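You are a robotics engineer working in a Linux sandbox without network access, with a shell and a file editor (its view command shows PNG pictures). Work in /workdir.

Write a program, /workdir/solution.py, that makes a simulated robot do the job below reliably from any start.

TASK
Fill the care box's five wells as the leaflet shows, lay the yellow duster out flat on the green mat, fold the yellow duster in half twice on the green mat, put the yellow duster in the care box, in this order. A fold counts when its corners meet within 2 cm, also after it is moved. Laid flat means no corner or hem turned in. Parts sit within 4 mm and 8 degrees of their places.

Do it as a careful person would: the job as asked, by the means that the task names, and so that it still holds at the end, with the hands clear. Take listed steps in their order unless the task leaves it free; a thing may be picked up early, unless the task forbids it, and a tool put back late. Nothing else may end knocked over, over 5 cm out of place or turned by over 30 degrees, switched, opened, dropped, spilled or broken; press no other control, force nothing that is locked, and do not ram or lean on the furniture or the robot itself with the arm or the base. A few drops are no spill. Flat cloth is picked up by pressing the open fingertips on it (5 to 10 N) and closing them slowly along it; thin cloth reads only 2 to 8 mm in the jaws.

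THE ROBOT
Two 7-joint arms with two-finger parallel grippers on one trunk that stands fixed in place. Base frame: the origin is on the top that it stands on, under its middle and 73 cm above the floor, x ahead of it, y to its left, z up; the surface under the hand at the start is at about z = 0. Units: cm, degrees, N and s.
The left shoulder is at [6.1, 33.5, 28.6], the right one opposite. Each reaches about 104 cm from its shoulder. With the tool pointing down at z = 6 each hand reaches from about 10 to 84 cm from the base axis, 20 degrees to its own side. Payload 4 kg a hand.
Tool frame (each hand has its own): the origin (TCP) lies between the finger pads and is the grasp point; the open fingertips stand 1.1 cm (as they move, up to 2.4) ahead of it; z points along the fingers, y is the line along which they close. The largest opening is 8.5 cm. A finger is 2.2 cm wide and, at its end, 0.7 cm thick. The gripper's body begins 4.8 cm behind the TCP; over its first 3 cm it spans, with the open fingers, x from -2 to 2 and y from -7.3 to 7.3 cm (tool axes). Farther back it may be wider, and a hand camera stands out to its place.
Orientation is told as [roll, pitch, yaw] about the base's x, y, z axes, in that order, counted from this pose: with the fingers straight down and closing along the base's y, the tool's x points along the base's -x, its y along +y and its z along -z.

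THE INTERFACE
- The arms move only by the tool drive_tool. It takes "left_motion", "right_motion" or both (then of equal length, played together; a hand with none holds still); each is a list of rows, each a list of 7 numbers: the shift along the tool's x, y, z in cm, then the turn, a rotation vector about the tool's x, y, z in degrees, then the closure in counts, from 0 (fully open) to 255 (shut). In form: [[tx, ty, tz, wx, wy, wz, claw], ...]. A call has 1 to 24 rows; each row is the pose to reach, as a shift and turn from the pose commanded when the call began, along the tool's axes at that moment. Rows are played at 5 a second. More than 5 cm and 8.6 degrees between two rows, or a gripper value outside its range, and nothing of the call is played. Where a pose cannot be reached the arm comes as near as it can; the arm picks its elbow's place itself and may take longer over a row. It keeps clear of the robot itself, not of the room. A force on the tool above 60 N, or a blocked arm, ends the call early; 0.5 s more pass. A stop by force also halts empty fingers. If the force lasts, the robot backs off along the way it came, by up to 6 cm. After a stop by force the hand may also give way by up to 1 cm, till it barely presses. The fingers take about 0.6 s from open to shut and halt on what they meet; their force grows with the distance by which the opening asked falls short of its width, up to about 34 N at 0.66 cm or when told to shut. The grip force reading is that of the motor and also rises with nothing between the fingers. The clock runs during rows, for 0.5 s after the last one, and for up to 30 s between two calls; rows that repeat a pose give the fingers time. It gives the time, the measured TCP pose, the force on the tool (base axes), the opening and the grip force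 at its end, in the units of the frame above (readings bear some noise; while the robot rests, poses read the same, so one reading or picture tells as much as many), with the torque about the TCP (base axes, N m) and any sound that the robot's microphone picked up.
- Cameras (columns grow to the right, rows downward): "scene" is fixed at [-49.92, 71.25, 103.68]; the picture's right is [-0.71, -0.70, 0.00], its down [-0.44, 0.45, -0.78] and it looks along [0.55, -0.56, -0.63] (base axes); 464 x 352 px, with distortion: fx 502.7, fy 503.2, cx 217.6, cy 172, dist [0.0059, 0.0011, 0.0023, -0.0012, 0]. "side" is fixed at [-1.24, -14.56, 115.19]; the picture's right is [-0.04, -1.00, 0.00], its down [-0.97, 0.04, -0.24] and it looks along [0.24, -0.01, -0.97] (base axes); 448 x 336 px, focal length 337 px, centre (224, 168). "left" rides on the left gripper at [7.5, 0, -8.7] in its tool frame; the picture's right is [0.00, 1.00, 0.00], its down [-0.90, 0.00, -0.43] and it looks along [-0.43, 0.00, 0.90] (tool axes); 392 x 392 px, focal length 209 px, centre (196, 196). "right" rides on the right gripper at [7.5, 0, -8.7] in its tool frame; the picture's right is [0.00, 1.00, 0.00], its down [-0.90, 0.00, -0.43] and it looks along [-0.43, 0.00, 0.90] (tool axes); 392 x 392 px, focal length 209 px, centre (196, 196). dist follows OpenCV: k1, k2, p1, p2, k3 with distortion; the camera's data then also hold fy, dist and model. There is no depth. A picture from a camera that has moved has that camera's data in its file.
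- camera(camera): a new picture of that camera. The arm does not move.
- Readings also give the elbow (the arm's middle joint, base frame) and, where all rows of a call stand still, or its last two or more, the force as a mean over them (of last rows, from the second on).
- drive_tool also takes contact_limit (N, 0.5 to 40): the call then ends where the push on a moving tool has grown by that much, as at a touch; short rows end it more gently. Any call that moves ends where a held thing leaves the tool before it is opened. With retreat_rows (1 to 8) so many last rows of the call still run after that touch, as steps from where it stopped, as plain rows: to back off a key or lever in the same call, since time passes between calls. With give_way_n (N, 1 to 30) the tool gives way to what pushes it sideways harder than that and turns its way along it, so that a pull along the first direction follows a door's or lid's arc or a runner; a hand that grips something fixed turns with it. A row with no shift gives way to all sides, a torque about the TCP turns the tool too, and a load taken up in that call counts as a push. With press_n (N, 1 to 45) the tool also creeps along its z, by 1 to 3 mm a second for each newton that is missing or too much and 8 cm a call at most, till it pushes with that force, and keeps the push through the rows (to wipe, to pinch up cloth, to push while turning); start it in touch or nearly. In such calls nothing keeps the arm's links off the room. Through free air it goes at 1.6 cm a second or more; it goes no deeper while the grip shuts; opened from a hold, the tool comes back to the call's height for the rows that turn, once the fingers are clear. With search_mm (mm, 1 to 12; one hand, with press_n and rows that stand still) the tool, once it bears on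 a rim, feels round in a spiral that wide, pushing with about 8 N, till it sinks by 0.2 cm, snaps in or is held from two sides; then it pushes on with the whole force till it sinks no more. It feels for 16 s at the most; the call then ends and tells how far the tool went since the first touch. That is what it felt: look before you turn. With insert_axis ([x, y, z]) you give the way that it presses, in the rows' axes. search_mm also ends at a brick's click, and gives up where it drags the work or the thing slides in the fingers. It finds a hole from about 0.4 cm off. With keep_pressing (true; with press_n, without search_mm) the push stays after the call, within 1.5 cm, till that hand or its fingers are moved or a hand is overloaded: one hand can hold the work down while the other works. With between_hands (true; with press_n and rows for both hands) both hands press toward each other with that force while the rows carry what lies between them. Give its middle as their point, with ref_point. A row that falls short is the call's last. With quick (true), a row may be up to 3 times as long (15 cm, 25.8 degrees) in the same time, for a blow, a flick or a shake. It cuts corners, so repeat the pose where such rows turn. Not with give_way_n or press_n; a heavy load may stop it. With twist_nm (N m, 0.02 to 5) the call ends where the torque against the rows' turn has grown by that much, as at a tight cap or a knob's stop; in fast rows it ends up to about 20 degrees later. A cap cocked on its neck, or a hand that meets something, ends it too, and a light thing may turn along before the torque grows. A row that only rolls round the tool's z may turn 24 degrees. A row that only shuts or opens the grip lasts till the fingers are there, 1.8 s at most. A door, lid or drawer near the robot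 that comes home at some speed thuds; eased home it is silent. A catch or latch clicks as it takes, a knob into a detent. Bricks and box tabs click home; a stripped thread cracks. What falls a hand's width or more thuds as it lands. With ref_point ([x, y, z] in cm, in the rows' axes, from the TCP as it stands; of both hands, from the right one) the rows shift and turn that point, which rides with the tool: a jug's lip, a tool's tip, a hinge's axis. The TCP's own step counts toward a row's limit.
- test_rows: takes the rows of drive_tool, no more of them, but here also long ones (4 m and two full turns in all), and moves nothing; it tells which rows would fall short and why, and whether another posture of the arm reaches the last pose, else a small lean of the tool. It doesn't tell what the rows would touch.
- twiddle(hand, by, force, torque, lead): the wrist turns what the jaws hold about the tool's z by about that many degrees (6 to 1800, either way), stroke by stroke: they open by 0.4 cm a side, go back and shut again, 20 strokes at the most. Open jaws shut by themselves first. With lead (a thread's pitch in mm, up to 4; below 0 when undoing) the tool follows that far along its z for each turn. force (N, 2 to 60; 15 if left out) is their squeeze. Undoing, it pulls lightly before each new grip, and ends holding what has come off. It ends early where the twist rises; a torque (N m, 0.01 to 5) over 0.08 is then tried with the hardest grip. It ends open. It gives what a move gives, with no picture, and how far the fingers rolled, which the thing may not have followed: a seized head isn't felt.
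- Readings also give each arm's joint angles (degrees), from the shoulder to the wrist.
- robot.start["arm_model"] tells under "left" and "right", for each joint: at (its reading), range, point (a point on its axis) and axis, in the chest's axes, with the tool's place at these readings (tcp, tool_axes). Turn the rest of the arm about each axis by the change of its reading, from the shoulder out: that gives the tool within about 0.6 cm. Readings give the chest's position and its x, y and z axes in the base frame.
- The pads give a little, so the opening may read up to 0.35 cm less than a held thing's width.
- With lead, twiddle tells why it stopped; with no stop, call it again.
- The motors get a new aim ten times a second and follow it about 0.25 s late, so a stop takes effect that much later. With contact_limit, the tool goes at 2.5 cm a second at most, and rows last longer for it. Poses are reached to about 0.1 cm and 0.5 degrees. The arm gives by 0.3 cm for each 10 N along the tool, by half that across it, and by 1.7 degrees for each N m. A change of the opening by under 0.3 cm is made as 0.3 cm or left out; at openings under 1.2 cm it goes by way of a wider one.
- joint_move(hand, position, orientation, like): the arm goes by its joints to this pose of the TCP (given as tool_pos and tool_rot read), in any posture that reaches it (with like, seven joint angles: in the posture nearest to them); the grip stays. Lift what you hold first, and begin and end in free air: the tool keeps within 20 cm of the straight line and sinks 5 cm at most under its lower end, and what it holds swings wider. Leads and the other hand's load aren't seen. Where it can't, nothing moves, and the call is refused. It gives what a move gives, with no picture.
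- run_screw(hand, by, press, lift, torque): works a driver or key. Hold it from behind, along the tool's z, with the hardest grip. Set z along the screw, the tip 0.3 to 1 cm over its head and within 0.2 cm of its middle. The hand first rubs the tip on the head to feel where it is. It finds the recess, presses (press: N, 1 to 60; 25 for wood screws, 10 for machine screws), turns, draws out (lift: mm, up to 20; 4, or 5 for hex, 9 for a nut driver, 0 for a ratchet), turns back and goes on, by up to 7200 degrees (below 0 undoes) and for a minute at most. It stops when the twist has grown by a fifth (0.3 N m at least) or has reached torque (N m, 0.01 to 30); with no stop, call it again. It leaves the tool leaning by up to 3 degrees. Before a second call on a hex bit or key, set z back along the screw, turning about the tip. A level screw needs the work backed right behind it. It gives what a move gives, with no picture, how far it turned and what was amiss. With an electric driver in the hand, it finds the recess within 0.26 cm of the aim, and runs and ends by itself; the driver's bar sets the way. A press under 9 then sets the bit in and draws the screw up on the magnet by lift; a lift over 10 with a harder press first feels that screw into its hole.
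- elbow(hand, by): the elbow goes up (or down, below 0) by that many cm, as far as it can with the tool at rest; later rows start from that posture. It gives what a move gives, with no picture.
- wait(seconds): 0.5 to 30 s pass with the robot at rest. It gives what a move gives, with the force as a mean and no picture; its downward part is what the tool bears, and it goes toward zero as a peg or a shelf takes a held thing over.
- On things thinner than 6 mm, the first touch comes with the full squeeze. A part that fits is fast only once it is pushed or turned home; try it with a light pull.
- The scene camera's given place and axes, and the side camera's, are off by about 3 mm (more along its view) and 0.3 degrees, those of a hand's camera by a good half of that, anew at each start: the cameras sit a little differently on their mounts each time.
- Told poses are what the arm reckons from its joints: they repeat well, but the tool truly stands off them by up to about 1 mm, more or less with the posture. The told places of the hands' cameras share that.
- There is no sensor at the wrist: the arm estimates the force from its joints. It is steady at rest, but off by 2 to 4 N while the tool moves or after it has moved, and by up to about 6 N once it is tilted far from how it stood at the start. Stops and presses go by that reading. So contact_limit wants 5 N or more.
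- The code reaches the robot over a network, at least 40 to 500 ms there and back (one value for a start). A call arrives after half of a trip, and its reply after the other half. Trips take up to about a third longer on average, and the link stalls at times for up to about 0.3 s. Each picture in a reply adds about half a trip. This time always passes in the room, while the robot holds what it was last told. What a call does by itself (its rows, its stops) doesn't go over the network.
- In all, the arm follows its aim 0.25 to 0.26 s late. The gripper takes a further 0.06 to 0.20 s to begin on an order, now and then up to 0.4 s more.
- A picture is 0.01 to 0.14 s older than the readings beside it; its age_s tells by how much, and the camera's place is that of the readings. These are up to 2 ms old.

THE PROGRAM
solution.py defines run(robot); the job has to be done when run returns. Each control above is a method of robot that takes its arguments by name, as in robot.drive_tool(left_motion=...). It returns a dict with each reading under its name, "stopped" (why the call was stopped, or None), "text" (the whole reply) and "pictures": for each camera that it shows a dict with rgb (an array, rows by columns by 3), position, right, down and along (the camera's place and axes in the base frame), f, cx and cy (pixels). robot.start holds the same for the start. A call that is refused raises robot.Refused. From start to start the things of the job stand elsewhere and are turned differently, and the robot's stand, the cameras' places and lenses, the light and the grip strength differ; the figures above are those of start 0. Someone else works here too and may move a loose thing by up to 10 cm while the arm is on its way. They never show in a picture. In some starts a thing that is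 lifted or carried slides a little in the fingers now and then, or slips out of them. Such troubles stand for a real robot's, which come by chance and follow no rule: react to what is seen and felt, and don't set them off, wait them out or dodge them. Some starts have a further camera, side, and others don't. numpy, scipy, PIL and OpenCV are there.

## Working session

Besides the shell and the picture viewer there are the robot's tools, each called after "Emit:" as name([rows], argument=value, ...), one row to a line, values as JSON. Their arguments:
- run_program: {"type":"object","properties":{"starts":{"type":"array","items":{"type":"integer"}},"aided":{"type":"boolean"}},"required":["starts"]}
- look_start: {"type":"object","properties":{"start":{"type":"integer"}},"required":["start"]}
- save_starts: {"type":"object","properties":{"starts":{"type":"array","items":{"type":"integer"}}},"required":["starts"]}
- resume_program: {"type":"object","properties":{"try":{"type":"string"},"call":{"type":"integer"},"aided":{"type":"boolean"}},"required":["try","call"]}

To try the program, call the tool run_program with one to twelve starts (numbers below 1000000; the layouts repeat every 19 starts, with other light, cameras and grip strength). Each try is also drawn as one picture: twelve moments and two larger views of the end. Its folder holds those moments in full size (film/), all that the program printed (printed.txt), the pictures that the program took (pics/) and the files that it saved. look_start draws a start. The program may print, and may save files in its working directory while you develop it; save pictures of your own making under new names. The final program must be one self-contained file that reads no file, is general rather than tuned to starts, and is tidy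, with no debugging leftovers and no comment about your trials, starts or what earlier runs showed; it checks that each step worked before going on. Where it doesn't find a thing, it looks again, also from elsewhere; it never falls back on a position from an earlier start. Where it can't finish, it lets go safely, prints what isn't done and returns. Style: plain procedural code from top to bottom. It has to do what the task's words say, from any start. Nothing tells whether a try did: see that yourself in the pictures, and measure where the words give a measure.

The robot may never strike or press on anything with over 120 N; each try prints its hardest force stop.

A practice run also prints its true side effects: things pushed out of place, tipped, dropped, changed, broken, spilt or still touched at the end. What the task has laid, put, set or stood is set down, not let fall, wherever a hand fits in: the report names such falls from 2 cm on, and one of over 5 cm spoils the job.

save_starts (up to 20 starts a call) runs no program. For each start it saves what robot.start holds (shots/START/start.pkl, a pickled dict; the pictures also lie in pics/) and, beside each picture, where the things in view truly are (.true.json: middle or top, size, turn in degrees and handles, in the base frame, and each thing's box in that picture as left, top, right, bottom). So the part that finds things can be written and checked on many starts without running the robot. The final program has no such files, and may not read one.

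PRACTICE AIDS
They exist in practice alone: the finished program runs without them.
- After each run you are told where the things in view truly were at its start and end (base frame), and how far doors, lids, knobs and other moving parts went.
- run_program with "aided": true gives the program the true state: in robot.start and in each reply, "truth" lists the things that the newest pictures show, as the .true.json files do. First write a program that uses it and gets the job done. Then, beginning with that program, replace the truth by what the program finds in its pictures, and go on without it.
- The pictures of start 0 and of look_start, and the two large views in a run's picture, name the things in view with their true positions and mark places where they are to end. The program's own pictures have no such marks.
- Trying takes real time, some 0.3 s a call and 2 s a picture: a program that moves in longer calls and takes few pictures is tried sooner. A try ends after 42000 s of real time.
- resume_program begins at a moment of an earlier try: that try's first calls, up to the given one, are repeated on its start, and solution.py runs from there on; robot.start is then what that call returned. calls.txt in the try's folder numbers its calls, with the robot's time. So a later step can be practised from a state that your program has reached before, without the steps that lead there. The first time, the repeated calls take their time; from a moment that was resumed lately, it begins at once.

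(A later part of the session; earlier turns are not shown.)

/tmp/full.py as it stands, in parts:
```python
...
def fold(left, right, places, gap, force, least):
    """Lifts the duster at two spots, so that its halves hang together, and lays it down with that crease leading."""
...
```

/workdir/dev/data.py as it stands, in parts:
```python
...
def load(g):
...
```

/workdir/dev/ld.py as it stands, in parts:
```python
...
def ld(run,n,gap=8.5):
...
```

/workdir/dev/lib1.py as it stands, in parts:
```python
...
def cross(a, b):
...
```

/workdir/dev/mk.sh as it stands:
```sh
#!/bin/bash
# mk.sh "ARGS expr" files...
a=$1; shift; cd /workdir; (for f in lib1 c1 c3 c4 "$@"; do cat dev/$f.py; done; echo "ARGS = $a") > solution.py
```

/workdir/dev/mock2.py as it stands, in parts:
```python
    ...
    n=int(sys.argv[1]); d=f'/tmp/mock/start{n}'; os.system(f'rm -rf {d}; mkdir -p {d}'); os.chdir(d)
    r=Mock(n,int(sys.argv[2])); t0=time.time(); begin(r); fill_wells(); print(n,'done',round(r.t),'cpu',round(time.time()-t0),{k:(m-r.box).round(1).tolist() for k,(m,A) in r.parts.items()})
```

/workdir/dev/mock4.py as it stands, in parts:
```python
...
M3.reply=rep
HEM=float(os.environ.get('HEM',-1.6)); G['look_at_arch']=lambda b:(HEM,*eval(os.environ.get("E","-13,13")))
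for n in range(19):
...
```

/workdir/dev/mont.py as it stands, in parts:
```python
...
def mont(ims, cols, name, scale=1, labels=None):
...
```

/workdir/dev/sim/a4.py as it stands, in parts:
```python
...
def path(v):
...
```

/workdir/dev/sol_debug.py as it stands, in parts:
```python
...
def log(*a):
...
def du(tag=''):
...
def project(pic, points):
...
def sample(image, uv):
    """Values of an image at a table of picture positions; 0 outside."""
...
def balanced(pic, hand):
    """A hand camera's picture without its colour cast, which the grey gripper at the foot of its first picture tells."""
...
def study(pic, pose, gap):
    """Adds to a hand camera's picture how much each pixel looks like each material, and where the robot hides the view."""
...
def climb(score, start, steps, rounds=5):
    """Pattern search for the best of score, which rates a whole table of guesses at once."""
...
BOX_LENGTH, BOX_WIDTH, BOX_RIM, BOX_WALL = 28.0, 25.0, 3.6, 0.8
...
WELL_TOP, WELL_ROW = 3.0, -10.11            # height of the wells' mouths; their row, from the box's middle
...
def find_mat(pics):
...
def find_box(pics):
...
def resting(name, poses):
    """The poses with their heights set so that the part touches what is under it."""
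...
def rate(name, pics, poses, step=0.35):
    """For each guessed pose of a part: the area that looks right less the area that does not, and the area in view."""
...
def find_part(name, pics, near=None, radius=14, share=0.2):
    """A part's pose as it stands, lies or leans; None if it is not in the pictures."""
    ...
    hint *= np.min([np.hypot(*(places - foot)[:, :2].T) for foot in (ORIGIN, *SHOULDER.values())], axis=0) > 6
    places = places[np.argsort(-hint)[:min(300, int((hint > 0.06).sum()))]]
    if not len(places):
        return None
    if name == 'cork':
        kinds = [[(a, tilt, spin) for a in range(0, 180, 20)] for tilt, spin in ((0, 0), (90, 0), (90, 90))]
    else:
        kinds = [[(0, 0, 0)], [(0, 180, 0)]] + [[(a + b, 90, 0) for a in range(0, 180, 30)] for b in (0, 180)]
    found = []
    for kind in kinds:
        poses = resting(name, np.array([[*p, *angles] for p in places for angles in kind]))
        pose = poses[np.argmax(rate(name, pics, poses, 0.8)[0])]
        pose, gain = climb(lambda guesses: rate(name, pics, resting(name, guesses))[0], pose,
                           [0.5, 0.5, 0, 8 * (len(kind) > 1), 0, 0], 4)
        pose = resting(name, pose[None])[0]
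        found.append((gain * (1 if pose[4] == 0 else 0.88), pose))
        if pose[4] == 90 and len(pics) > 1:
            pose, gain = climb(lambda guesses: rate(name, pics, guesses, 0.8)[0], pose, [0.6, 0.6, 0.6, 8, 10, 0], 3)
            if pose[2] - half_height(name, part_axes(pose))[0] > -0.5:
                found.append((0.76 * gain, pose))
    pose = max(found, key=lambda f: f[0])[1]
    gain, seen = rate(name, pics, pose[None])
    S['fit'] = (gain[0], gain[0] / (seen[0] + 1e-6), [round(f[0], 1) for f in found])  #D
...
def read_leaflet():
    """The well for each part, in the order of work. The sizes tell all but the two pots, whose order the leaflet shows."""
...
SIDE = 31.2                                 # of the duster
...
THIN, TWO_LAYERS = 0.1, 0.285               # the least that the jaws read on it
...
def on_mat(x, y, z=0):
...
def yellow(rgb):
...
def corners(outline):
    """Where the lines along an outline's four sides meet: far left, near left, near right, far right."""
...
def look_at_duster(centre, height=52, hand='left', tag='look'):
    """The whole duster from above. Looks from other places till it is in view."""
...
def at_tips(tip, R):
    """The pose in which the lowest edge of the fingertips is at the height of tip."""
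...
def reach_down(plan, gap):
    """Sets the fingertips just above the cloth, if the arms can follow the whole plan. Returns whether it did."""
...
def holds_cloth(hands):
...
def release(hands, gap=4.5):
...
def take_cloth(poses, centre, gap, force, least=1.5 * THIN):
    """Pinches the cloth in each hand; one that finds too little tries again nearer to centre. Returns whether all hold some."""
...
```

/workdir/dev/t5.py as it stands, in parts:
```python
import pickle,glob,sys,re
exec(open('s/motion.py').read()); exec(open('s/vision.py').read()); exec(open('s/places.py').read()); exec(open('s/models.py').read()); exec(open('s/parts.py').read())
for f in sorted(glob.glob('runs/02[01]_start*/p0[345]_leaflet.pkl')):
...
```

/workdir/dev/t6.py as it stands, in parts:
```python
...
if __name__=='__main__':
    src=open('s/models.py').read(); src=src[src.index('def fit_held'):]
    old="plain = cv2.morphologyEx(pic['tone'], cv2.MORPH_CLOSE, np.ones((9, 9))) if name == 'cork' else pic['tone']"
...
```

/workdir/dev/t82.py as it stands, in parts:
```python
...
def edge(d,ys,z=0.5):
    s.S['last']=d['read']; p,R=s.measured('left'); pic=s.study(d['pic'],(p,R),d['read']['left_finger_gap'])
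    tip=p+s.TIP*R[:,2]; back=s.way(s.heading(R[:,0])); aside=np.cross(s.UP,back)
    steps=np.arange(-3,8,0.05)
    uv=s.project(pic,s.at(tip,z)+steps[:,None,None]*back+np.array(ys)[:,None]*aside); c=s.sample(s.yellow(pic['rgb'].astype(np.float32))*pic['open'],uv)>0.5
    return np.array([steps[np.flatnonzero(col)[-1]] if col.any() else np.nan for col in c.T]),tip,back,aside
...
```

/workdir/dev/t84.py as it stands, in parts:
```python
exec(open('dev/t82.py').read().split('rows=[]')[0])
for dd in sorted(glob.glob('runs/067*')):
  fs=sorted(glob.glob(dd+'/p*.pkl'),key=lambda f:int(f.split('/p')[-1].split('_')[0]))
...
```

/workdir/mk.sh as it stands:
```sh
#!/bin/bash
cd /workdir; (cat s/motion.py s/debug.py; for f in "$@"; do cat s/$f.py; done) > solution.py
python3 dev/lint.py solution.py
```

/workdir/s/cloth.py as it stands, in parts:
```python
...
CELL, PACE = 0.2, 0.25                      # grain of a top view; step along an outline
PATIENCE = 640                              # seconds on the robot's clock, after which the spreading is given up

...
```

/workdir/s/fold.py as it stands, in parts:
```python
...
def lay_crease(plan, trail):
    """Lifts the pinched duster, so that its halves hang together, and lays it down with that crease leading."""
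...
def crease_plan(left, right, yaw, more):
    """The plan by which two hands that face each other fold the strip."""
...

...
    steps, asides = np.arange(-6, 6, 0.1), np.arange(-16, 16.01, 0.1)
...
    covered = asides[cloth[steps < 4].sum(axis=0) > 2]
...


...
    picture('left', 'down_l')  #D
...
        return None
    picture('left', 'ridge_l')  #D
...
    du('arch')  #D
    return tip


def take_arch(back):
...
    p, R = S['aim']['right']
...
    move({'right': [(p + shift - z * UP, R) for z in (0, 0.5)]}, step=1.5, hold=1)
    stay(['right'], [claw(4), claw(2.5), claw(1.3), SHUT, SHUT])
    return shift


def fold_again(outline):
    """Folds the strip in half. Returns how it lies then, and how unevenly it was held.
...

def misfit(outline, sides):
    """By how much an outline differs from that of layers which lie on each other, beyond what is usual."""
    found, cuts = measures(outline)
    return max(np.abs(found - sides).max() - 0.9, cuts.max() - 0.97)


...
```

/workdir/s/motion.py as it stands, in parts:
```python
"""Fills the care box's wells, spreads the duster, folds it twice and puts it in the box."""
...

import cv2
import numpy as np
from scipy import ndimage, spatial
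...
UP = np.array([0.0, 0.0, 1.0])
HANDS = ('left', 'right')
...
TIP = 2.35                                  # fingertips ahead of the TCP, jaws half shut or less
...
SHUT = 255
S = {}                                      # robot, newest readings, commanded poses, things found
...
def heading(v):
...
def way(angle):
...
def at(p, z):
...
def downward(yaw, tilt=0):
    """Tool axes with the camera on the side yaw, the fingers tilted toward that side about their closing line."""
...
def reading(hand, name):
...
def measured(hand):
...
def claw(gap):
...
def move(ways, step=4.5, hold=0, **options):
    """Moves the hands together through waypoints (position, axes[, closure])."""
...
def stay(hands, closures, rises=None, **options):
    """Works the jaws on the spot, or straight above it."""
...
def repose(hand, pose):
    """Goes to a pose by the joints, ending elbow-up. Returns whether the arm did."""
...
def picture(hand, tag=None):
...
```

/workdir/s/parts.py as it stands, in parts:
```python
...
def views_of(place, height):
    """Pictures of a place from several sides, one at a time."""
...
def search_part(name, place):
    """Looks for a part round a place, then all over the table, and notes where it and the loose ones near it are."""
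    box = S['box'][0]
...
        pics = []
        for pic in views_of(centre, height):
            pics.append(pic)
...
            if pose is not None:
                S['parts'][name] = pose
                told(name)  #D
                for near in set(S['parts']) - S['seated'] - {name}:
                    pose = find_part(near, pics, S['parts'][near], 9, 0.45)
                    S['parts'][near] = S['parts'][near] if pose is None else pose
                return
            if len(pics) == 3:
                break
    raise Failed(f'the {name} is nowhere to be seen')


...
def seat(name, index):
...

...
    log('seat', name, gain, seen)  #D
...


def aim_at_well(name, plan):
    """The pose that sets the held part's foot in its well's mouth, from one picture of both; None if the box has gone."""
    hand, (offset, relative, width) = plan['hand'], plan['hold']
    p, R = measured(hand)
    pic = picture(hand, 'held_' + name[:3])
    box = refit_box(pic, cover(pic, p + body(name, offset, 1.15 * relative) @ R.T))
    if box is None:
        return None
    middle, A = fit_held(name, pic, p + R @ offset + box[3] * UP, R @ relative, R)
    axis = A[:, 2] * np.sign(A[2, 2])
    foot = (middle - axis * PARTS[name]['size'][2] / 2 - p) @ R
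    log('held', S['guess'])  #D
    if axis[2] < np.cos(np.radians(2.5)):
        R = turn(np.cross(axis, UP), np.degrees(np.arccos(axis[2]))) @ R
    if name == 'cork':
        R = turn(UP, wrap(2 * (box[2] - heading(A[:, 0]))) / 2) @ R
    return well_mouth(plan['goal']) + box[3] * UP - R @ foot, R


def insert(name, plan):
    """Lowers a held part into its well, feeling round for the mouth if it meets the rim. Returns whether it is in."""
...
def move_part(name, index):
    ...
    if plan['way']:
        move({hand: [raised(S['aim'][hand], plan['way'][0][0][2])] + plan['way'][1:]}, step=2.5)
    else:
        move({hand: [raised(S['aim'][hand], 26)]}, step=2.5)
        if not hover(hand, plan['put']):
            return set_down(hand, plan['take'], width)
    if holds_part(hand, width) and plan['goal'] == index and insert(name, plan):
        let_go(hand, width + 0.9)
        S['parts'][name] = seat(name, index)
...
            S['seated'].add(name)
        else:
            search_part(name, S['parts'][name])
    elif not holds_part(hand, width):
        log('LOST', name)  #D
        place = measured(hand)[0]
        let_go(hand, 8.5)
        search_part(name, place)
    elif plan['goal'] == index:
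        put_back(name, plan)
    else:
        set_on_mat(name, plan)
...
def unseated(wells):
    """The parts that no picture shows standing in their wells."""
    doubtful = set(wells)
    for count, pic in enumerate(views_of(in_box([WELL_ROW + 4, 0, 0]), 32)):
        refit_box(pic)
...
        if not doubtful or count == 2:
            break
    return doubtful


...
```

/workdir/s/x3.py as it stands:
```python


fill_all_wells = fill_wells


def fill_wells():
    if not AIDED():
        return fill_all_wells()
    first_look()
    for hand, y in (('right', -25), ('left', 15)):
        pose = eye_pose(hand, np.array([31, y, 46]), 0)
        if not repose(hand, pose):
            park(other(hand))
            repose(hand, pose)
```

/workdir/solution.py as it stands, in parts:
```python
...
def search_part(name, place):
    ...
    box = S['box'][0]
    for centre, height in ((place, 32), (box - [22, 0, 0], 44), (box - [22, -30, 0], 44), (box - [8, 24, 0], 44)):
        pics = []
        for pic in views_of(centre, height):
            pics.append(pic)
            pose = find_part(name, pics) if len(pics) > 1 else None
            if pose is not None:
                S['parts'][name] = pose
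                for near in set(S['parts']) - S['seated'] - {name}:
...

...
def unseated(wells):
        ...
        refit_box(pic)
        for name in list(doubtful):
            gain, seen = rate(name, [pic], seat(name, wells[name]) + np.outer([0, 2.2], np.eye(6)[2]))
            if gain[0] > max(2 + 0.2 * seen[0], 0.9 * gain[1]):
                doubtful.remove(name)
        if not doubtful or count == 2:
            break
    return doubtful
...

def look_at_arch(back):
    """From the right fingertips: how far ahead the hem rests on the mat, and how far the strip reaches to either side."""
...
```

```bash
cd /workdir; python3 - <<'E'
def sub(f,a,b):
    t=open(f).read(); assert t.count(a)==1,(f,a,t.count(a)); open(f,'w').write(t.replace(a,b))
# parts
sub('s/parts.py','''    for centre, height in ((place, 32), (box - [22, 0, 0], 44), (box - [22, -30, 0], 44), (box - [8, 24, 0], 44)):
        pics = []
        for pic in views_of(centre, height):
            pics.append(pic)
            pose = find_part(name, pics) if len(pics) > 1 else None
''','''    places = (place, 32), (box - [22, 0, 0], 44), (box - [22, -30, 0], 44), (box - [8, 24, 0], 44)
    for share, (centre, height) in product((0.2, 0.03), places):
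        pics = []
        for pic in views_of(centre, height):
            pics.append(pic)
            pose = find_part(name, pics, share=share) if len(pics) > 1 else None
''')
sub('s/motion.py','import cv2\n','from itertools import product\n\nimport cv2\n')
sub('s/parts.py','''        S['parts'][name] = seat(name, index)
        S['seated'].add(name)
''','''        S['parts'][name] = seat(name, index)
        if stands_in_well(name, index, picture(hand, 'seat_' + name[:3])) or not unseated({name: index}):
            S['seated'].add(name)
        else:
            search_part(name, S['parts'][name])
''')
sub('s/parts.py','''        for name in list(doubtful):
            gain, seen = rate(name, [pic], seat(name, wells[name]) + np.outer([0, 2.2], np.eye(6)[2]))
            log('seat', name, gain, seen)  #D
            if gain[0] > max(2 + 0.2 * seen[0], 0.9 * gain[1]):
                doubtful.remove(name)
''','''        doubtful = {name for name in doubtful if not stands_in_well(name, wells[name], pic)}
''')
sub('s/parts.py','''def aim_at_well(name, plan):''','''def stands_in_well(name, index, pic):
    """Whether a picture shows a part upright down in its well, rather than on the rim or elsewhere."""
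    gain, seen = rate(name, [pic], seat(name, index) + np.outer([0, WELL_TOP - BOX_WALL], np.eye(6)[2]))
    log('seat', name, gain, seen)  #D
    return gain[0] > max(2 + 0.2 * seen[0], 0.9 * gain[1])


def aim_at_well(name, plan):''')
# fold
t=open('s/fold.py').read()
a=t.index('def look_at_arch(back):'); b=t.index('def misfit(outline, sides):')
t=t[:a]+'''def look_at_strip(hand, inward, aside):
    """From a hand's fingertips: how far inward the strip begins, about so far aside, and how far it reaches to either side."""
    pic, (p, R) = picture(hand, 'arch'), measured(hand)
    steps, asides = np.arange(-6, 6, 0.1), np.arange(-16, 16.01, 0.1)
    places = at(p + TIP * R[:, 2], 0.4) + steps[:, None, None] * inward + asides[:, None] * np.cross(UP, inward)
    cloth = sample(yellow(pic['rgb']) * pic['open'], project(pic, places)) > 0.5
    covered = asides[cloth[steps < 4].sum(axis=0) > 2]
    edge = min(steps[cloth[:, np.abs(np.abs(asides) - aside) < 1.5].sum(axis=1) > 2], default=6)
    log('ARCH', hand, 'edge %.1f' % edge, covered[[0, -1]] if len(covered) else None)  #D
    return edge, min(covered, default=0), max(covered, default=SIDE)


def raise_arch(yaw):
    """Pinches the crease under the left hand, draws it back a little and lifts it. Returns where it is held then, or None."""
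    back, (p, R) = way(yaw), S['aim']['left']
    pose = p - np.clip(look_at_strip('left', -back, 0)[0] + 1.15, -0.3, 0.7) * back, R
    move({'left': [pose]}, step=1, hold=1)
    picture('left', 'down_l')  #D
    if not take_cloth({'left': pose}, p + 9 * back, 4.4, 7, TWO_LAYERS):
        return None
    picture('left', 'ridge_l')  #D
    (p, R), (beyond, axes) = measured('left'), S['aim']['right']
    tip = p + TIP * R[:, 2] + 1.45 * back
    move({'left': [at_tips(at(tip, z), downward(yaw, tilt)) for z, tilt in ((2.6, -9), (6.2, -11))],
          'right': [(beyond + draw * back, axes) for draw in (1, 2.3)]}, step=1, hold=1)
    du('arch')  #D
    return tip


def take_arch(back):
    """Shuts the right hand on both layers of the arch. Returns the shift that this took."""
    hem, low, high = look_at_strip('right', back, 5.5)
    p, R = S['aim']['right']
    shift = np.clip(hem + 1.9, -1, 3.8) * back + np.clip(0.35 * (low + high), -0.6, 0.4) * np.cross(UP, back)
    move({'right': [(p + shift - z * UP, R) for z in (0, 0.5)]}, step=1.5, hold=1)
    stay(['right'], [claw(4), claw(2.5), claw(1.3), SHUT, SHUT])
    return shift


def fold_again(outline):
    """Folds the strip in half. Returns how it lies then, and how unevenly it was held.

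    The left hand lifts the middle of the crease. That raises both layers of the open side in an arch between the open
    fingers of the right hand, which takes it by its faces.
    """
    far_left, near_left, near_right, far_right = corners(outline)
    far, near = (far_left + far_right) / 2, (near_left + near_right) / 2
    yaw = heading(far - near)
    back, aside, axes = way(yaw), way(yaw + 90), downward(yaw + 180, -20)
    left, right = at(far - 1.25 * back + 0.25 * aside, 0.5), at(near + 1.8 * back + 0.15 * aside, 1.2)
    poses = {'left': at_tips(left, downward(yaw, -9)), 'right': at_tips(right, axes)}
    plan = dict(crease_plan(left, right, yaw, 0), poses=poses)
    if reach_down(plan, 4.4) or repose('right', (poses['right'][0] + [-4, -20, 20], axes)) and reach_down(plan, 4.4):
        move({'right': [(*poses['right'], claw(5.8))]}, hold=1)
        left = raise_arch(yaw)
        if left is not None:
            shift = take_arch(back)
            if holds_cloth(HANDS):
                uneven = abs(sum(look_at_strip('right', back, 5.5)[1:])) + (reading('right', 'finger_gap') < TWO_LAYERS)
                log('UNEVEN %.1f' % uneven, [reading(h, 'finger_gap') for h in HANDS])  #D
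                lay_crease(crease_plan(left, right + 2.3 * back + shift, yaw, 0.6 + 0.7 * shift @ back), 90)
                log('GAPS', [reading(h, 'finger_gap') for h in HANDS]); picture('right', 'laid_r')  #D
                release(HANDS, 4)
                return look_at_duster(on_mat(3, -4, 0.7), 30, 'right', tag='fold2'), uneven
        release(HANDS, 4)
    return look_at_duster(on_mat(4, -2), 42, tag='fold2'), SIDE


'''+t[b:]
open('s/fold.py','w').write(t)
E
./mk.sh vision places models parts cloth fold main; cp solution.py dev/sol_debug.py; cp bak/s_068/solution.py solution.py
cat > dev/t85.py <<'E'
exec(open('dev/t82.py').read().split('rows=[]')[0])
s.log=lambda *a:None
for dd in sorted(glob.glob('runs/067*')+glob.glob('runs/066*')):
  for f in sorted(glob.glob(dd+'/p*down_l.pkl')):
    d=pickle.load(open(f,'rb')); e0=edge(d,[-1,0,1])[0].mean(); s.S['gains']={}
    p,R=s.measured('left'); pic=s.study(s.balanced(d['pic'],'left'),(p,R),d['read']['left_finger_gap'])
    s.picture=lambda *a:pic
    print(f[5:],'%.2f'%e0,'%.2f'%s.look_at_strip('left',-s.way(s.heading(R[:,0])),0)[0],s.S['gains']['left'].round(2).tolist())
E
python3 dev/t85.py
```

```text
066_start107/p16_down_l.pkl 0.28 -0.30 [1.14, 1.0, 1.04]
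066_start108/p15_down_l.pkl 0.78 -0.70 [1.0, 1.0, 0.98]
066_start114/p15_down_l.pkl 0.93 -0.90 [1.04, 1.0, 1.01]
066_start115/p20_down_l.pkl 1.08 -1.10 [1.07, 1.0, 1.01]
066_start119/p21_down_l.pkl 0.48 -0.40 [0.95, 1.0, 1.15]
066_start120/p17_down_l.pkl 0.68 -0.70 [1.11, 1.0, 1.04]
066_start121/p16_down_l.pkl 0.60 -0.60 [1.04, 1.0, 1.01]
067_start123/p16_down_l.pkl 0.77 -0.70 [0.94, 1.0, 1.08]
067_start124/p19_down_l.pkl 1.17 -1.10 [1.04, 1.0, 1.01]
067_start125/p21_down_l.pkl 0.88 -0.80 [0.96, 1.0, 1.06]
067_start126/p14_down_l.pkl 0.62 -0.60 [1.04, 1.0, 1.01]
067_start127/p18_down_l.pkl 0.88 -0.80 [1.0, 1.0, 1.05]
067_start128/p16_down_l.pkl 0.55 -0.50 [1.0, 1.0, 1.01]
067_start129/p14_down_l.pkl 0.70 -0.70 [1.0, 1.0, 1.01]
067_start130/p13_down_l.pkl 0.88 -0.90 [1.04, 1.0, 1.01]
067_start130/p37_down_l.pkl 0.92 -0.90 [1.04, 1.0, 1.01]
067_start131/p16_down_l.pkl 0.72 -0.70 [1.04, 1.0, 1.08]
067_start131/p33_down_l.pkl 0.57 -0.50 [1.04, 1.0, 1.07]
067_start132/p14_down_l.pkl 1.17 -1.10 [1.04, 1.0, 1.06]
067_start133/p25_down_l.pkl 0.88 -0.90 [1.04, 1.0, 1.05]
067_start134/p16_down_l.pkl 0.48 -0.40 [1.08, 1.0, 1.01]
```

```bash
cd /workdir; sed -i "s/look_at_strip('left', -back, 0)\[0\] + 1.15, -0.3, 0.7/look_at_strip('left', -back, 0)[0] + 0.9, -0.3, 0.7/" s/fold.py
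sed -i "s/G\['look_at_arch'\]=lambda b:(HEM,/G['look_at_strip']=lambda h,b,a:(HEM if a else -0.6,/" dev/mock4.py
./mk.sh vision places models parts cloth fold main; cp solution.py dev/sol_debug.py
(OMP_NUM_THREADS=1 timeout 280 python3 dev/mock4.py 2>&1 | tail -25; grep -c GAPS /tmp/m3/log.txt; grep -c ==== /tmp/m3/log.txt) > /tmp/o1.txt &
cat > dev/t86.py <<'E'
from ld import *
import time
def both(run,n,gap=8.5):
    p=ld(run,n,gap); h='left' if glob.glob('/workdir/runs/%s/pics/%03d_left.png'%(run,n)) else 'right'
    return p, s.study(s.balanced(p,h),p['pose'],gap)
for st in range(135,147):
    run='068_start%d'%st; s.S.update(gains={},parts={},seated=set())
    ns=sorted(int(f.split('/')[-1][:3]) for f in glob.glob('/workdir/runs/%s/pics/*.png'%run) if not f.split('/')[-1].startswith('000'))
    P=[both(run,n) for n in ns[:3]]; out=[]
    for k in (0,1):
        pics=[p[k] for p in P[:2]]; s.S['mat'],s.S['box']=s.find_mat(pics),s.find_box(pics)
        msgs=[]; s.log=lambda *a:msgs.append(a); s.move=lambda *a,**k:True; s.picture=lambda *a:P[2][k]
        try: w=list(s.read_leaflet())[2]
        except s.Failed: w='FAIL'
        out.append('mat %s box %s %s %.2f %.2f'%(np.array([*s.S['mat'][0][:2],s.S['mat'][1]]),np.array([*s.S['box'][0][:2],s.S['box'][1]]),w,msgs[0][1],msgs[0][2]))
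    s.log=lambda *a:None
    d=[]
    for n in ns[-12::3]:
        a,b=both(run,n); ya,yb=s.yellow(a['rgb'].astype(np.float32)),s.yellow(b['rgb']); d.append('%d/%+d'%(ya.sum(),yb.sum()-ya.sum()))
    print(st,*out,sep='\n   '); print('   yellow',*d,{h:g.round(2).tolist() for h,g in s.S['gains'].items()})
E
cd dev; OMP_NUM_THREADS=1 python3 t86.py; wait; cat /tmp/o1.txt; cd ..; cp bak/s_068/solution.py solution.py
```

```text
135
   mat [39.73 23.74  0.26] box [ 41.33 -13.24   0.23] green pot 0.11 0.20
   mat [39.73 23.72  0.2 ] box [ 41.32 -13.24   0.21] green pot 0.10 0.20
   yellow 10467/-135 41985/-100 18223/-136 21967/-1614 {'left': [0.91, 1.0, 1.05], 'right': [0.96, 1.0, 1.04]}
136
   mat [39.53 23.69  0.  ] box [ 41.12 -13.25  -0.04] green pot 0.11 0.20
   mat [39.53 23.69  0.  ] box [ 41.11 -13.24   0.05] green pot 0.10 0.20
   yellow 15048/+4 43603/-215 18821/-9 18742/-2259 {'left': [1.04, 1.0, 1.01], 'right': [0.92, 1.0, 1.09]}
137
   mat [39.3  33.54 -0.  ] box [41.21 -3.48  0.21] green pot 0.14 0.21
   mat [39.3  33.54 -0.  ] box [41.21 -3.49  0.21] green pot 0.14 0.22
   yellow 15671/+29 39228/+254 19764/+27 12907/+2639 {'left': [1.04, 1.0, 0.98], 'right': [1.07, 1.0, 0.95]}
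138
   mat [39.48 33.8   0.34] box [41.04 -3.58  0.16] green pot 0.05 0.17
   mat [39.48 33.8   0.31] box [41.04 -3.56  0.21] green pot 0.08 0.18
   yellow 16292/-227 44350/-26 18944/-212 19476/-401 {'left': [0.98, 1.0, 1.07], 'right': [0.98, 1.0, 1.01]}
139
   mat [39.63 13.55 -0.11] box [ 40.82 -23.58  -0.15] green pot 0.11 0.20
   mat [39.63 13.55 -0.11] box [ 40.82 -23.59  -0.17] green pot 0.11 0.20
   yellow 0/+0 5780/-95 6474/-105 8905/-87 {'left': [1.01, 1.0, 1.04], 'right': [0.97, 1.0, 1.01]}
140
   mat [39.55 13.8   0.1 ] box [ 41.01 -23.43   0.03] green pot 0.15 0.22
   mat [39.55 13.8   0.1 ] box [ 40.99 -23.43   0.09] green pot 0.10 0.20
   yellow 44151/+220 18282/+117 20059/+1101 10374/+163 {'left': [1.08, 1.0, 0.94], 'right': [1.12, 1.0, 0.95]}
141
   mat [39.32 23.67  0.2 ] box [ 41.4  -13.56  -0.05] green pot 0.11 0.21
   mat [39.32 23.67  0.2 ] box [ 41.4  -13.56  -0.05] green pot 0.11 0.21
   yellow 8255/-8 46548/-32 20080/-17 20748/-374 {'left': [1.04, 1.0, 1.01], 'right': [0.97, 1.0, 1.01]}
142
   mat [34.38 28.53 -0.04] box [36.09 -8.68  0.18] green pot 0.10 0.20
   mat [34.35 28.54 -0.16] box [36.09 -8.68  0.16] green pot 0.10 0.20
   yellow 19098/-148 20087/-433 17569/-40 9930/-93 {'left': [1.01, 1.0, 1.04], 'right': [0.97, 1.0, 1.01]}
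143
   mat [39.27 33.58  0.  ] box [41.17 -3.55  0.09] green pot 0.12 0.21
   mat [39.27 33.56 -0.  ] box [41.18 -3.56  0.03] green pot 0.12 0.21
   yellow 11233/-201 44891/+63 18022/-207 21632/+908 {'left': [0.96, 1.0, 1.07], 'right': [1.07, 1.0, 0.98]}
144
   mat [33.98 28.48  0.14] box [35.57 -8.52  0.2 ] green pot 0.13 0.21
   mat [33.99 28.49  0.16] box [35.59 -8.52  0.23] green pot 0.11 0.21
   yellow 42324/+330 22298/-33 16504/+2641 9781/-11 {'left': [0.96, 1.0, 1.01], 'right': [1.11, 1.0, 0.92]}
145
   mat [39.28 33.31  0.03] box [40.98 -3.3   0.15] green pot 0.14 0.22
   mat [39.28 33.31  0.03] box [40.97 -3.29  0.18] green pot 0.09 0.19
   yellow 1294/-133 534/+256 184/+349 0/+5 {'left': [0.96, 1.0, 0.97], 'right': [1.01, 1.0, 0.92]}
146
   mat [34.75 18.36  0.  ] box [ 36.29 -18.54   0.1 ] green pot 0.13 0.21
   mat [34.77 18.36  0.  ] box [ 36.28 -18.55   0.04] green pot 0.09 0.20
   yellow 985/-185 1028/-114 2916/-145 619/+81 {'left': [1.07, 1.0, 1.01], 'right': [1.18, 1.0, 0.92]}
==== [39.5  8.5  0. ]
==== [39.5 13.5  0. ]
==== [39.5 23.5  0. ]
==== [39.5 33.5  0. ]
ROOM 1.141226131152127 72.10000000000039
==== [34.5 28.5  0. ]
ROOM 0.6006068537148934 71.10000000000038
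ROOM 0.8960667751190652 94.40000000000063
==== [34.5 18.5  0. ]
==== [39.5 18.5  0. ]
7
7
```

```bash
cd /workdir; grep -n "ROOM" dev/mock3.py | cut -c1-300; cp dev/sol_debug.py solution.py; cat > dev/t87.py <<'E'
exec(open('t86.py').read().split('for st in')[0])
ims=[];L=[]
for st,k in ((135,3),(136,3),(137,3),(144,2),(140,2),(143,3)):
    run='068_start%d'%st; s.S.update(gains={})
    ns=sorted(int(f.split('/')[-1][:3]) for f in glob.glob('/workdir/runs/%s/pics/*.png'%run) if not f.split('/')[-1].startswith('000'))
    both(run,ns[0]);both(run,ns[1]); a,b=both(run,ns[-12::3][k])
    for p in (a,b):
        y=s.yellow(p['rgb'].astype(np.float32)); im=p['rgb'].astype(np.uint8).copy(); e=cv2.morphologyEx(y.astype(np.uint8),cv2.MORPH_GRADIENT,np.ones((2,2)))>0; im[e]=(255,0,255); ims.append(im); L.append('%d %s'%(st,'raw' if p is a else 'bal'))
mont(ims,4,'/workdir/v/a.png',1,labels=L)
E
cd dev; python3 t87.py; cd ..; cp bak/s_068/solution.py solution.py
```

```text
17:        if room<1.5: print('ROOM',room,s.t)
```

View /workdir/v/a.png

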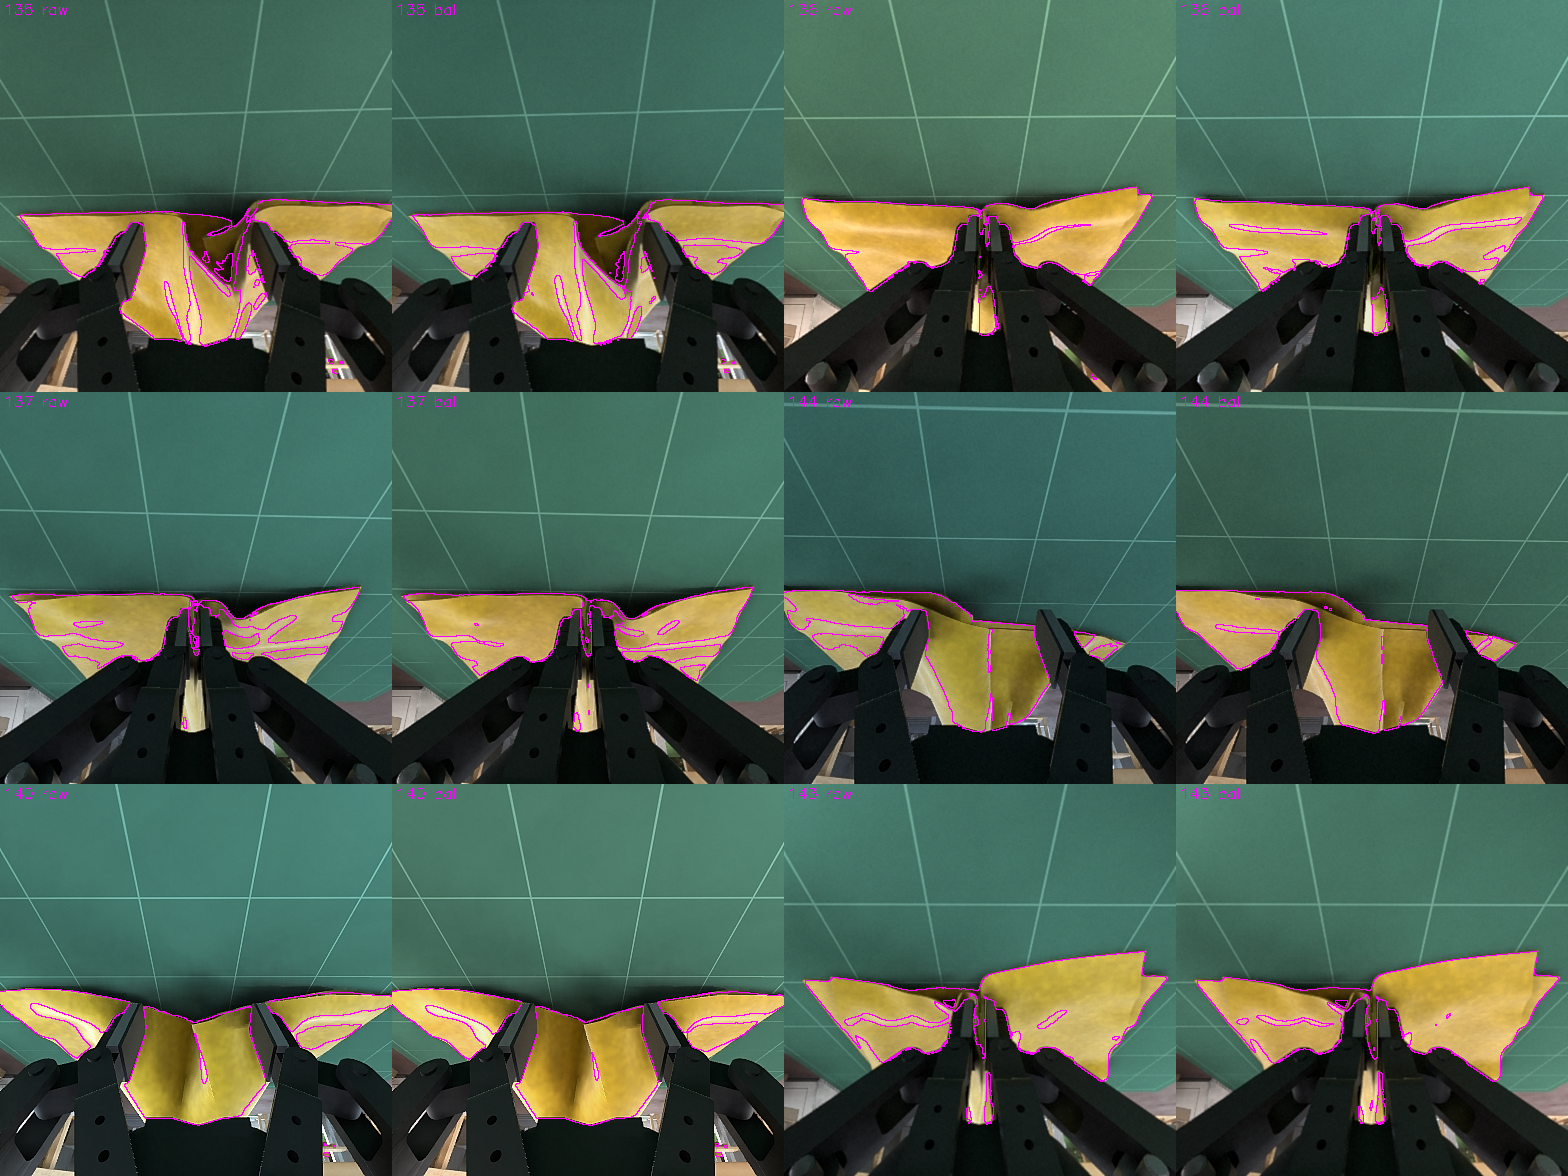

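```bash
cd /workdir; sed -i 's/^PATIENCE = 640 /PATIENCE = 1500/' s/cloth.py; grep -n "^PATIENCE" s/cloth.py
sed -i "s/    if not AIDED():/    if not AIDED() or int(S['robot'].start['pictures']['scene']['rgb'].sum()) % 3 == 0:/" s/x3.py; sed -i 's/^LIMIT = 2600/LIMIT = 2550/' s/debug.py
./mk.sh vision places models parts cloth fold main; for n in 3 8; do OMP_NUM_THREADS=1 timeout 250 python3 dev/mock2.py $n 1 2>&1 | tail -4 & done; wait; grep -h "seat" /tmp/mock/start3/log.txt | head -12
./mk.sh vision places models parts cloth fold main x3; mkdir -p bak/s_069; cp s/{motion,debug,vision,places,models,parts,cloth,fold,main,x3}.py bak/s_069/
```

```text
7:PATIENCE = 1500                             # seconds on the robot's clock, after which the spreading is given up
                                                          ~~~~~~~~~~^^
  File "/workdir/solution.py", line 1240, in fill_wells
    raise Failed(f'the {name} does not go into its well')
sol.Failed: the jar does not go into its well
                                                          ~~~~~~~~~~^^
  File "/workdir/solution.py", line 1240, in fill_wells
    raise Failed(f'the {name} does not go into its well')
sol.Failed: the jar does not go into its well
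```

```bash
cd /workdir; tail -5 /tmp/mock/start3/log.txt | cut -c1-200; ./mk.sh vision places models parts cloth fold main; sed -i "s/begin(r); fill_wells()/begin(r); S['gains']={h:np.ones(3) for h in HANDS}; fill_wells()/" dev/mock2.py; for n in 3 8; do OMP_NUM_THREADS=1 timeout 250 python3 dev/mock2.py $n 1 2>&1 | tail -4 & done; wait; grep -h "seat" /tmp/mock/start3/log.txt | head -12; ./mk.sh vision places models parts cloth fold main x3
```

```text
[377.5|  33|280] PLAN jar left stand cost 11 tilt -40 w 4.8 [ 41.41 -17.71  11.65] 36 -30 False True [37.04 -2.94 14.15]
[379.7|  33|284] NOT THERE jar [ 40.52 -18.35  10.55  36.    40.     0.  ] [ 39.   -21.88   3.2    0.     0.     0.  ]
[390.2|  34|292] found jar [ 40.52 -18.35  10.55  36.    40.     0.  ] (array([ 27.3, -42.5,   2.4]), 157, 0) [69.85  0.58]
[399.1|  35|296] found jar [ 40.52 -18.35  10.55  36.    40.     0.  ] (array([ 27.3, -42.5,   2.4]), 157, 0) [87.77  0.96]
[406.0|  35|299] gripped left [41.41, -17.71, 11.65] F [0.0, 0.0, 0.0] gap 0.0 gf 0.0 q [ 37  60   0  56 -39  80 -60]
slip jar [ 31.4 -35.9   2.4] [ 0.1  1.  -0. ]
3 done 326 cpu 10 {'jar': [-10.1, 4.0, 3.2], 'bottle': [-10.2, 9.3, 6.1], 'green pot': [-10.1, -1.2, 3.6], 'blue pot': [-10.1, -5.6, 3.6], 'cork': [-10.1, -9.8, 4.3]}
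                                                                                                    ~~~~~~~~~~^^
  File "/workdir/solution.py", line 1240, in fill_wells
    raise Failed(f'the {name} does not go into its well')
sol.Failed: the jar does not go into its well
[116.4|   6|74] seat jar [33.13 20.45] [33.49 44.87]
[215.1|   8|139] seat bottle [ 29.18 -17.03] [34.23 56.76]
[255.4|   9|164] seat green pot [17.07  9.18] [17.55 23.21]
[294.0|  10|188] seat blue pot [16.63  9.13] [17.51 23.13]
[316.5|  10|204] seat cork [23.87 24.66] [24.18 32.01]
[325.6|  11|209] seat jar [26.27  9.51] [32.03 41.32]
[325.6|  11|209] seat green pot [10.14 -2.82] [18.34 24.06]
[325.6|  11|209] seat blue pot [ 9.95 -3.68] [18.86 24.93]
[325.6|  11|209] seat cork [30.05 18.45] [35.96 48.1 ]
[325.6|  11|209] seat bottle [13.11 -9.89] [25.16 32.96]
```

```bash
cd /workdir; cut -c1-210 /tmp/mock/start8/log.txt | head -40
```

```text
[  6.8|   1|5] leaflet 0.7762999534606934 0.5851451754570007 (194, 236) (173, 236)
[ 26.1|   3|12] found jar [21.19 -8.19  2.4   0.    0.    0.  ] (array([21.1, -8.2,  2.4]), -96, 0) [72.37  0.98]
[ 26.1|   3|12] found bottle [  6.75 -11.38   5.3    0.     0.     0.  ] (array([  6.7, -11.4,   5.3]), -52, 0) [72.37  0.98]
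[ 26.1|   3|12] found green pot [ 37.5  -33.94   2.8    0.     0.     0.  ] (array([ 37.5, -34. ,   2.8]), -102, 0) [72.37  0.98]
[ 26.1|   3|12] found blue pot [  7.5  -18.19   2.8    0.     0.     0.  ] (array([  7.4, -18.3,   2.8]), 128, 0) [72.37  0.98]
[ 26.1|   3|12] found cork [ 9.5   3.88  3.5  38.    0.    0.  ] (array([9.6, 3.9, 3.5]), 35, 0) [72.37  0.98]
[ 29.3|   4|16] PLAN jar right 1 cost 3 tilt 0 w 4.8 [21.19 -8.19  5.5 ] 60 15 False True [25.92 -8.33 11.3 ]
[ 33.1|   4|20] found jar [21.12 -8.19  2.4   0.    0.    0.  ] (array([21.1, -8.2,  2.4]), -96, 0) [38.57  0.98]
[ 39.1|   4|23] gripped right [21.13, -8.18, 5.5] F [0.0, 0.0, 0.0] gap 4.8 gf 0.1 q [ 59  27   0 134   0  19   1]
[ 41.2|   4|24] SHORT [27.36 -8.54 11.3 ] 
[ 41.2|   4|24] LOST jar
[ 60.8|   4|35] found jar [ 26.69 -12.06   2.4  354.    90.     0.  ] (array([ 26.81, -12.02,   2.4 ]), -4, 90) [51.24  0.91]
[ 60.8|   5|37] PLAN jar right stand cost 50 tilt -50 w 4.8 [ 28.1  -12.21   5.7 ] -6 135 False True [32.42 -1.56 10.7 ]
[ 65.1|   6|41] found jar [ 24.06 -11.75   2.4   -6.    90.     0.  ] (array([ 26.81, -12.02,   2.4 ]), -4, 90) [49.14  0.42]
[ 65.1|   6|41] MOVED jar [ 26.69 -12.06   2.4  354.    90.     0.  ] [ 24.06 -11.75   2.4   -6.    90.     0.  ]
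[ 69.7|   6|45] PLAN jar left lie cost 83 tilt 0 w 4.8 [ 24.56 -11.8    3.4 ] -6 -30 False True [31.58  0.22  8.6 ]
[ 75.5|   6|49] found jar [ 26.69 -12.     2.4   -5.    90.     0.  ] (array([ 26.81, -12.02,   2.4 ]), -4, 90) [28.95  0.9 ]
[ 75.5|   6|49] MOVED jar [ 24.06 -11.75   2.4   -6.    90.     0.  ] [ 26.69 -12.     2.4   -5.    90.     0.  ]
[ 80.5|   6|53] PLAN jar right stand cost 50 tilt -50 w 4.8 [ 28.1  -12.12   5.7 ] -5 135 False True [32.37 -1.49 10.7 ]
[ 85.9|   7|57] found jar [ 24.06 -11.75   2.4   -7.    90.     0.  ] (array([ 26.81, -12.02,   2.4 ]), -4, 90) [49.52  0.43]
[ 85.9|   7|57] MOVED jar [ 26.69 -12.     2.4   -5.    90.     0.  ] [ 24.06 -11.75   2.4   -7.    90.     0.  ]
[ 90.5|   7|61] PLAN jar left lie cost 84 tilt 0 w 4.8 [ 24.56 -11.81   3.4 ] -7 -30 False True [31.58  0.21  8.6 ]
[ 96.3|   7|65] found jar [ 26.69 -12.     2.4   -4.    90.     0.  ] (array([ 26.81, -12.02,   2.4 ]), -4, 90) [28.89  0.9 ]
[ 96.3|   7|65] MOVED jar [ 24.06 -11.75   2.4   -7.    90.     0.  ] [ 26.69 -12.     2.4   -4.    90.     0.  ]
[101.3|   8|69] PLAN jar right stand cost 51 tilt -50 w 4.8 [ 28.1 -12.1   5.7] -4 135 False True [32.33 -1.46 10.7 ]
[106.7|   8|73] found jar [ 24.06 -11.81   2.4   -4.    90.     0.  ] (array([ 26.81, -12.02,   2.4 ]), -4, 90) [49.37  0.42]
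[106.7|   8|73] MOVED jar [ 26.69 -12.     2.4   -4.    90.     0.  ] [ 24.06 -11.81   2.4   -4.    90.     0.  ]
[111.3|   8|77] PLAN jar left lie cost 81 tilt 0 w 4.8 [ 24.56 -11.85   3.4 ] -4 -30 False True [31.58  0.2   8.6 ]
[117.1|   8|81] found jar [ 26.75 -12.     2.4   -5.    90.     0.  ] (array([ 26.81, -12.02,   2.4 ]), -4, 90) [28.89  0.9 ]
[117.1|   8|81] MOVED jar [ 24.06 -11.81   2.4   -4.    90.     0.  ] [ 26.75 -12.     2.4   -5.    90.     0.  ]
[122.1|   9|85] PLAN jar right stand cost 50 tilt -50 w 4.8 [ 28.16 -12.12   5.7 ] -5 135 False True [32.4  -1.49 10.7 ]
[127.5|   9|89] found jar [ 24.   -11.75   2.4   -6.    90.     0.  ] (array([ 26.81, -12.02,   2.4 ]), -4, 90) [49.64  0.42]
[127.5|   9|89] MOVED jar [ 26.75 -12.     2.4   -5.    90.     0.  ] [ 24.   -11.75   2.4   -6.    90.     0.  ]
[132.1|   9|93] PLAN jar left lie cost 82 tilt 0 w 4.8 [ 24.5 -11.8   3.4] -6 -30 False True [31.55  0.21  8.6 ]
[137.9|   9|97] found jar [ 26.69 -12.     2.4   -4.    90.     0.  ] (array([ 26.81, -12.02,   2.4 ]), -4, 90) [29.13  0.91]
[137.9|   9|97] MOVED jar [ 24.   -11.75   2.4   -6.    90.     0.  ] [ 26.69 -12.     2.4   -4.    90.     0.  ]
[142.9|  10|101] PLAN jar right stand cost 51 tilt -50 w 4.8 [ 28.1 -12.1   5.7] -4 135 False True [32.33 -1.46 10.7 ]
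[148.3|  10|105] found jar [ 24.06 -11.81   2.4   -4.    90.     0.  ] (array([ 26.81, -12.02,   2.4 ]), -4, 90) [49.37  0.42]
[148.3|  10|105] MOVED jar [ 26.69 -12.     2.4   -4.    90.     0.  ] [ 24.06 -11.81   2.4   -4.    90.     0.  ]
[152.9|  10|109] PLAN jar left lie cost 81 tilt 0 w 4.8 [ 24.56 -11.85   3.4 ] -4 -30 False True [31.58  0.2   8.6 ]
```

```bash
cd /workdir; ls /tmp/mock/start8 | head -20; cat > dev/t88.py <<'E'
import sys,pickle,glob,numpy as np,cv2
sys.path.insert(0,'dev'); import sol_debug as s
from mont import mont
np.set_printoptions(precision=2,suppress=True,linewidth=200)
fs=sorted(glob.glob('/tmp/mock/start8/p*over_jar.pkl'))[1:3]
s.S.update(mat=(np.array([39.5,23.5,0]),0.),box=(np.array([41,-13.5,0]),0.)); ims=[]
for f in fs:
    d=pickle.load(open(f,'rb')); s.S['last']=d['read']; h=min(s.HANDS,key=lambda h:np.linalg.norm(s.measured(h)[0]-d['pic']['position']))
    s.S['box']=(s.at([t for t in d['truth'] if t['name']=='care box'][0]['centre'],0),0.)
    pic=s.study(d['pic'],s.measured(h),8.5); ims.append(pic['rgb'])
    print(h,pic['position'],s.S['box'],s.rate('jar',[pic],np.array([[26.75,-12,2.4,-4,90,0],[24.06,-11.8,2.4,-4,90,0]])))
    print(s.find_part('jar',[pic],np.array([26.69,-12.06,2.4,354,90,0]),13,0.4),s.S['fit'])
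mont(ims,2,'v/a.png',1)
E
python3 dev/t88.py
```

```text
log.txt
p01_first.pkl
p02_first.pkl
p03_leaflet.pkl
p04_survey.pkl
p05_survey.pkl
p06_over_jar.pkl
p07_view.pkl
p08_view.pkl
p09_over_jar.pkl
p10_over_jar.pkl
p11_over_jar.pkl
p12_over_jar.pkl
p13_over_jar.pkl
p14_over_jar.pkl
p15_over_jar.pkl
p16_over_jar.pkl
p17_over_jar.pkl
p18_over_jar.pkl
p19_over_jar.pkl
right [ 39.52 -13.41   9.65] (array([ 41. , -13.5,   0. ]), 0.0) (array([51.95, 49.22]), array([102.44, 116.45]))
[ 24.06 -11.75   2.4   -6.    90.     0.  ] (np.float64(49.14362052797432), np.float64(0.4223939678939143), [38.9, 2.3, 43.2, 42.6])
left [ 32.02 -12.59  18.5 ] (array([ 41. , -13.5,   0. ]), 0.0) (array([28.79, -0.33]), array([32.06, 36.15]))
[ 26.69 -12.     2.4   -5.    90.     0.  ] (np.float64(28.95488619239039), np.float64(0.900461729629824), [19.8, 16.3, 25.5, 25.5])
```

View /workdir/v/a.png

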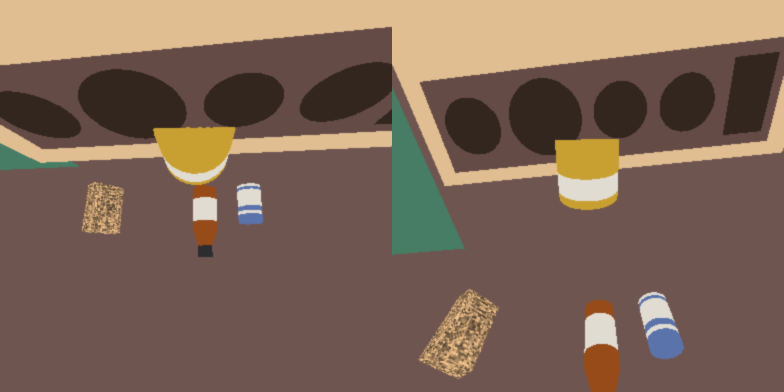

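```bash
cd /workdir; python3 - <<'E'
def sub(f,a,b):
    t=open(f).read(); assert t.count(a)==1,(f,a,t.count(a)); open(f,'w').write(t.replace(a,b))
sub('s/models.py','''    found = []
    for kind in kinds:
        poses = resting(name, np.array([[*p, *angles] for p in places for angles in kind]))
        pose = poses[np.argmax(rate(name, pics, poses, 0.8)[0])]
        pose, gain = climb(lambda guesses: rate(name, pics, resting(name, guesses))[0], pose,
                           [0.5, 0.5, 0, 8 * (len(kind) > 1), 0, 0], 4)
''','''    starts, found = [] if near is None or near[4] % 90 else [near], []
    for kind in kinds:
        poses = resting(name, np.array([[*p, *angles] for p in places for angles in kind]))
        starts.append(poses[np.argmax(rate(name, pics, poses, 0.8)[0])])
    for pose in starts:
        pose, gain = climb(lambda guesses: rate(name, pics, resting(name, guesses))[0], pose,
                           [0.5, 0.5, 0, 8 * (name == 'cork' or pose[4] == 90), 0, 0], 4)
''')
E
./mk.sh vision places models parts cloth fold main; cp solution.py dev/sol_debug.py
for p in "8 11" "27 14" "5 16"; do for n in $p; do OMP_NUM_THREADS=1 timeout 150 python3 dev/mock2.py $n 1 2>&1 | tail -1 | cut -c1-220 & done; wait; done
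./mk.sh vision places models parts cloth fold main x3; cp s/{motion,debug,vision,places,models,parts,cloth,fold,main,x3}.py bak/s_069/
```

```text
11 done 287 cpu 12 {'jar': [-10.1, 4.0, 3.2], 'bottle': [-10.2, 9.2, 6.1], 'green pot': [-10.1, -1.1, 3.6], 'blue pot': [-10.1, -5.7, 3.6], 'cork': [-10.1, -9.8, 4.3]}
8 done 256 cpu 12 {'jar': [-10.1, 4.0, 3.2], 'bottle': [-10.2, 9.3, 6.1], 'green pot': [-10.2, -1.2, 3.6], 'blue pot': [-10.2, -5.7, 3.6], 'cork': [-10.1, -9.8, 4.3]}
14 done 243 cpu 9 {'jar': [-10.1, 4.0, 3.2], 'bottle': [-10.1, 9.3, 6.1], 'green pot': [-10.1, -1.1, 3.6], 'blue pot': [-10.1, -5.7, 3.6], 'cork': [-10.1, -9.8, 4.3]}
27 done 247 cpu 10 {'jar': [-10.2, 4.0, 3.2], 'bottle': [-10.2, 9.3, 6.1], 'green pot': [-10.2, -1.3, 3.6], 'blue pot': [-10.2, -5.7, 3.6], 'cork': [-10.1, -9.8, 4.3]}
5 done 246 cpu 9 {'jar': [-10.2, 4.0, 3.2], 'bottle': [-10.1, 9.2, 6.1], 'green pot': [-10.2, -1.3, 3.6], 'blue pot': [-10.1, -5.7, 3.6], 'cork': [-10.1, -9.7, 4.3]}
sol.Failed: the bottle does not go into its well
```

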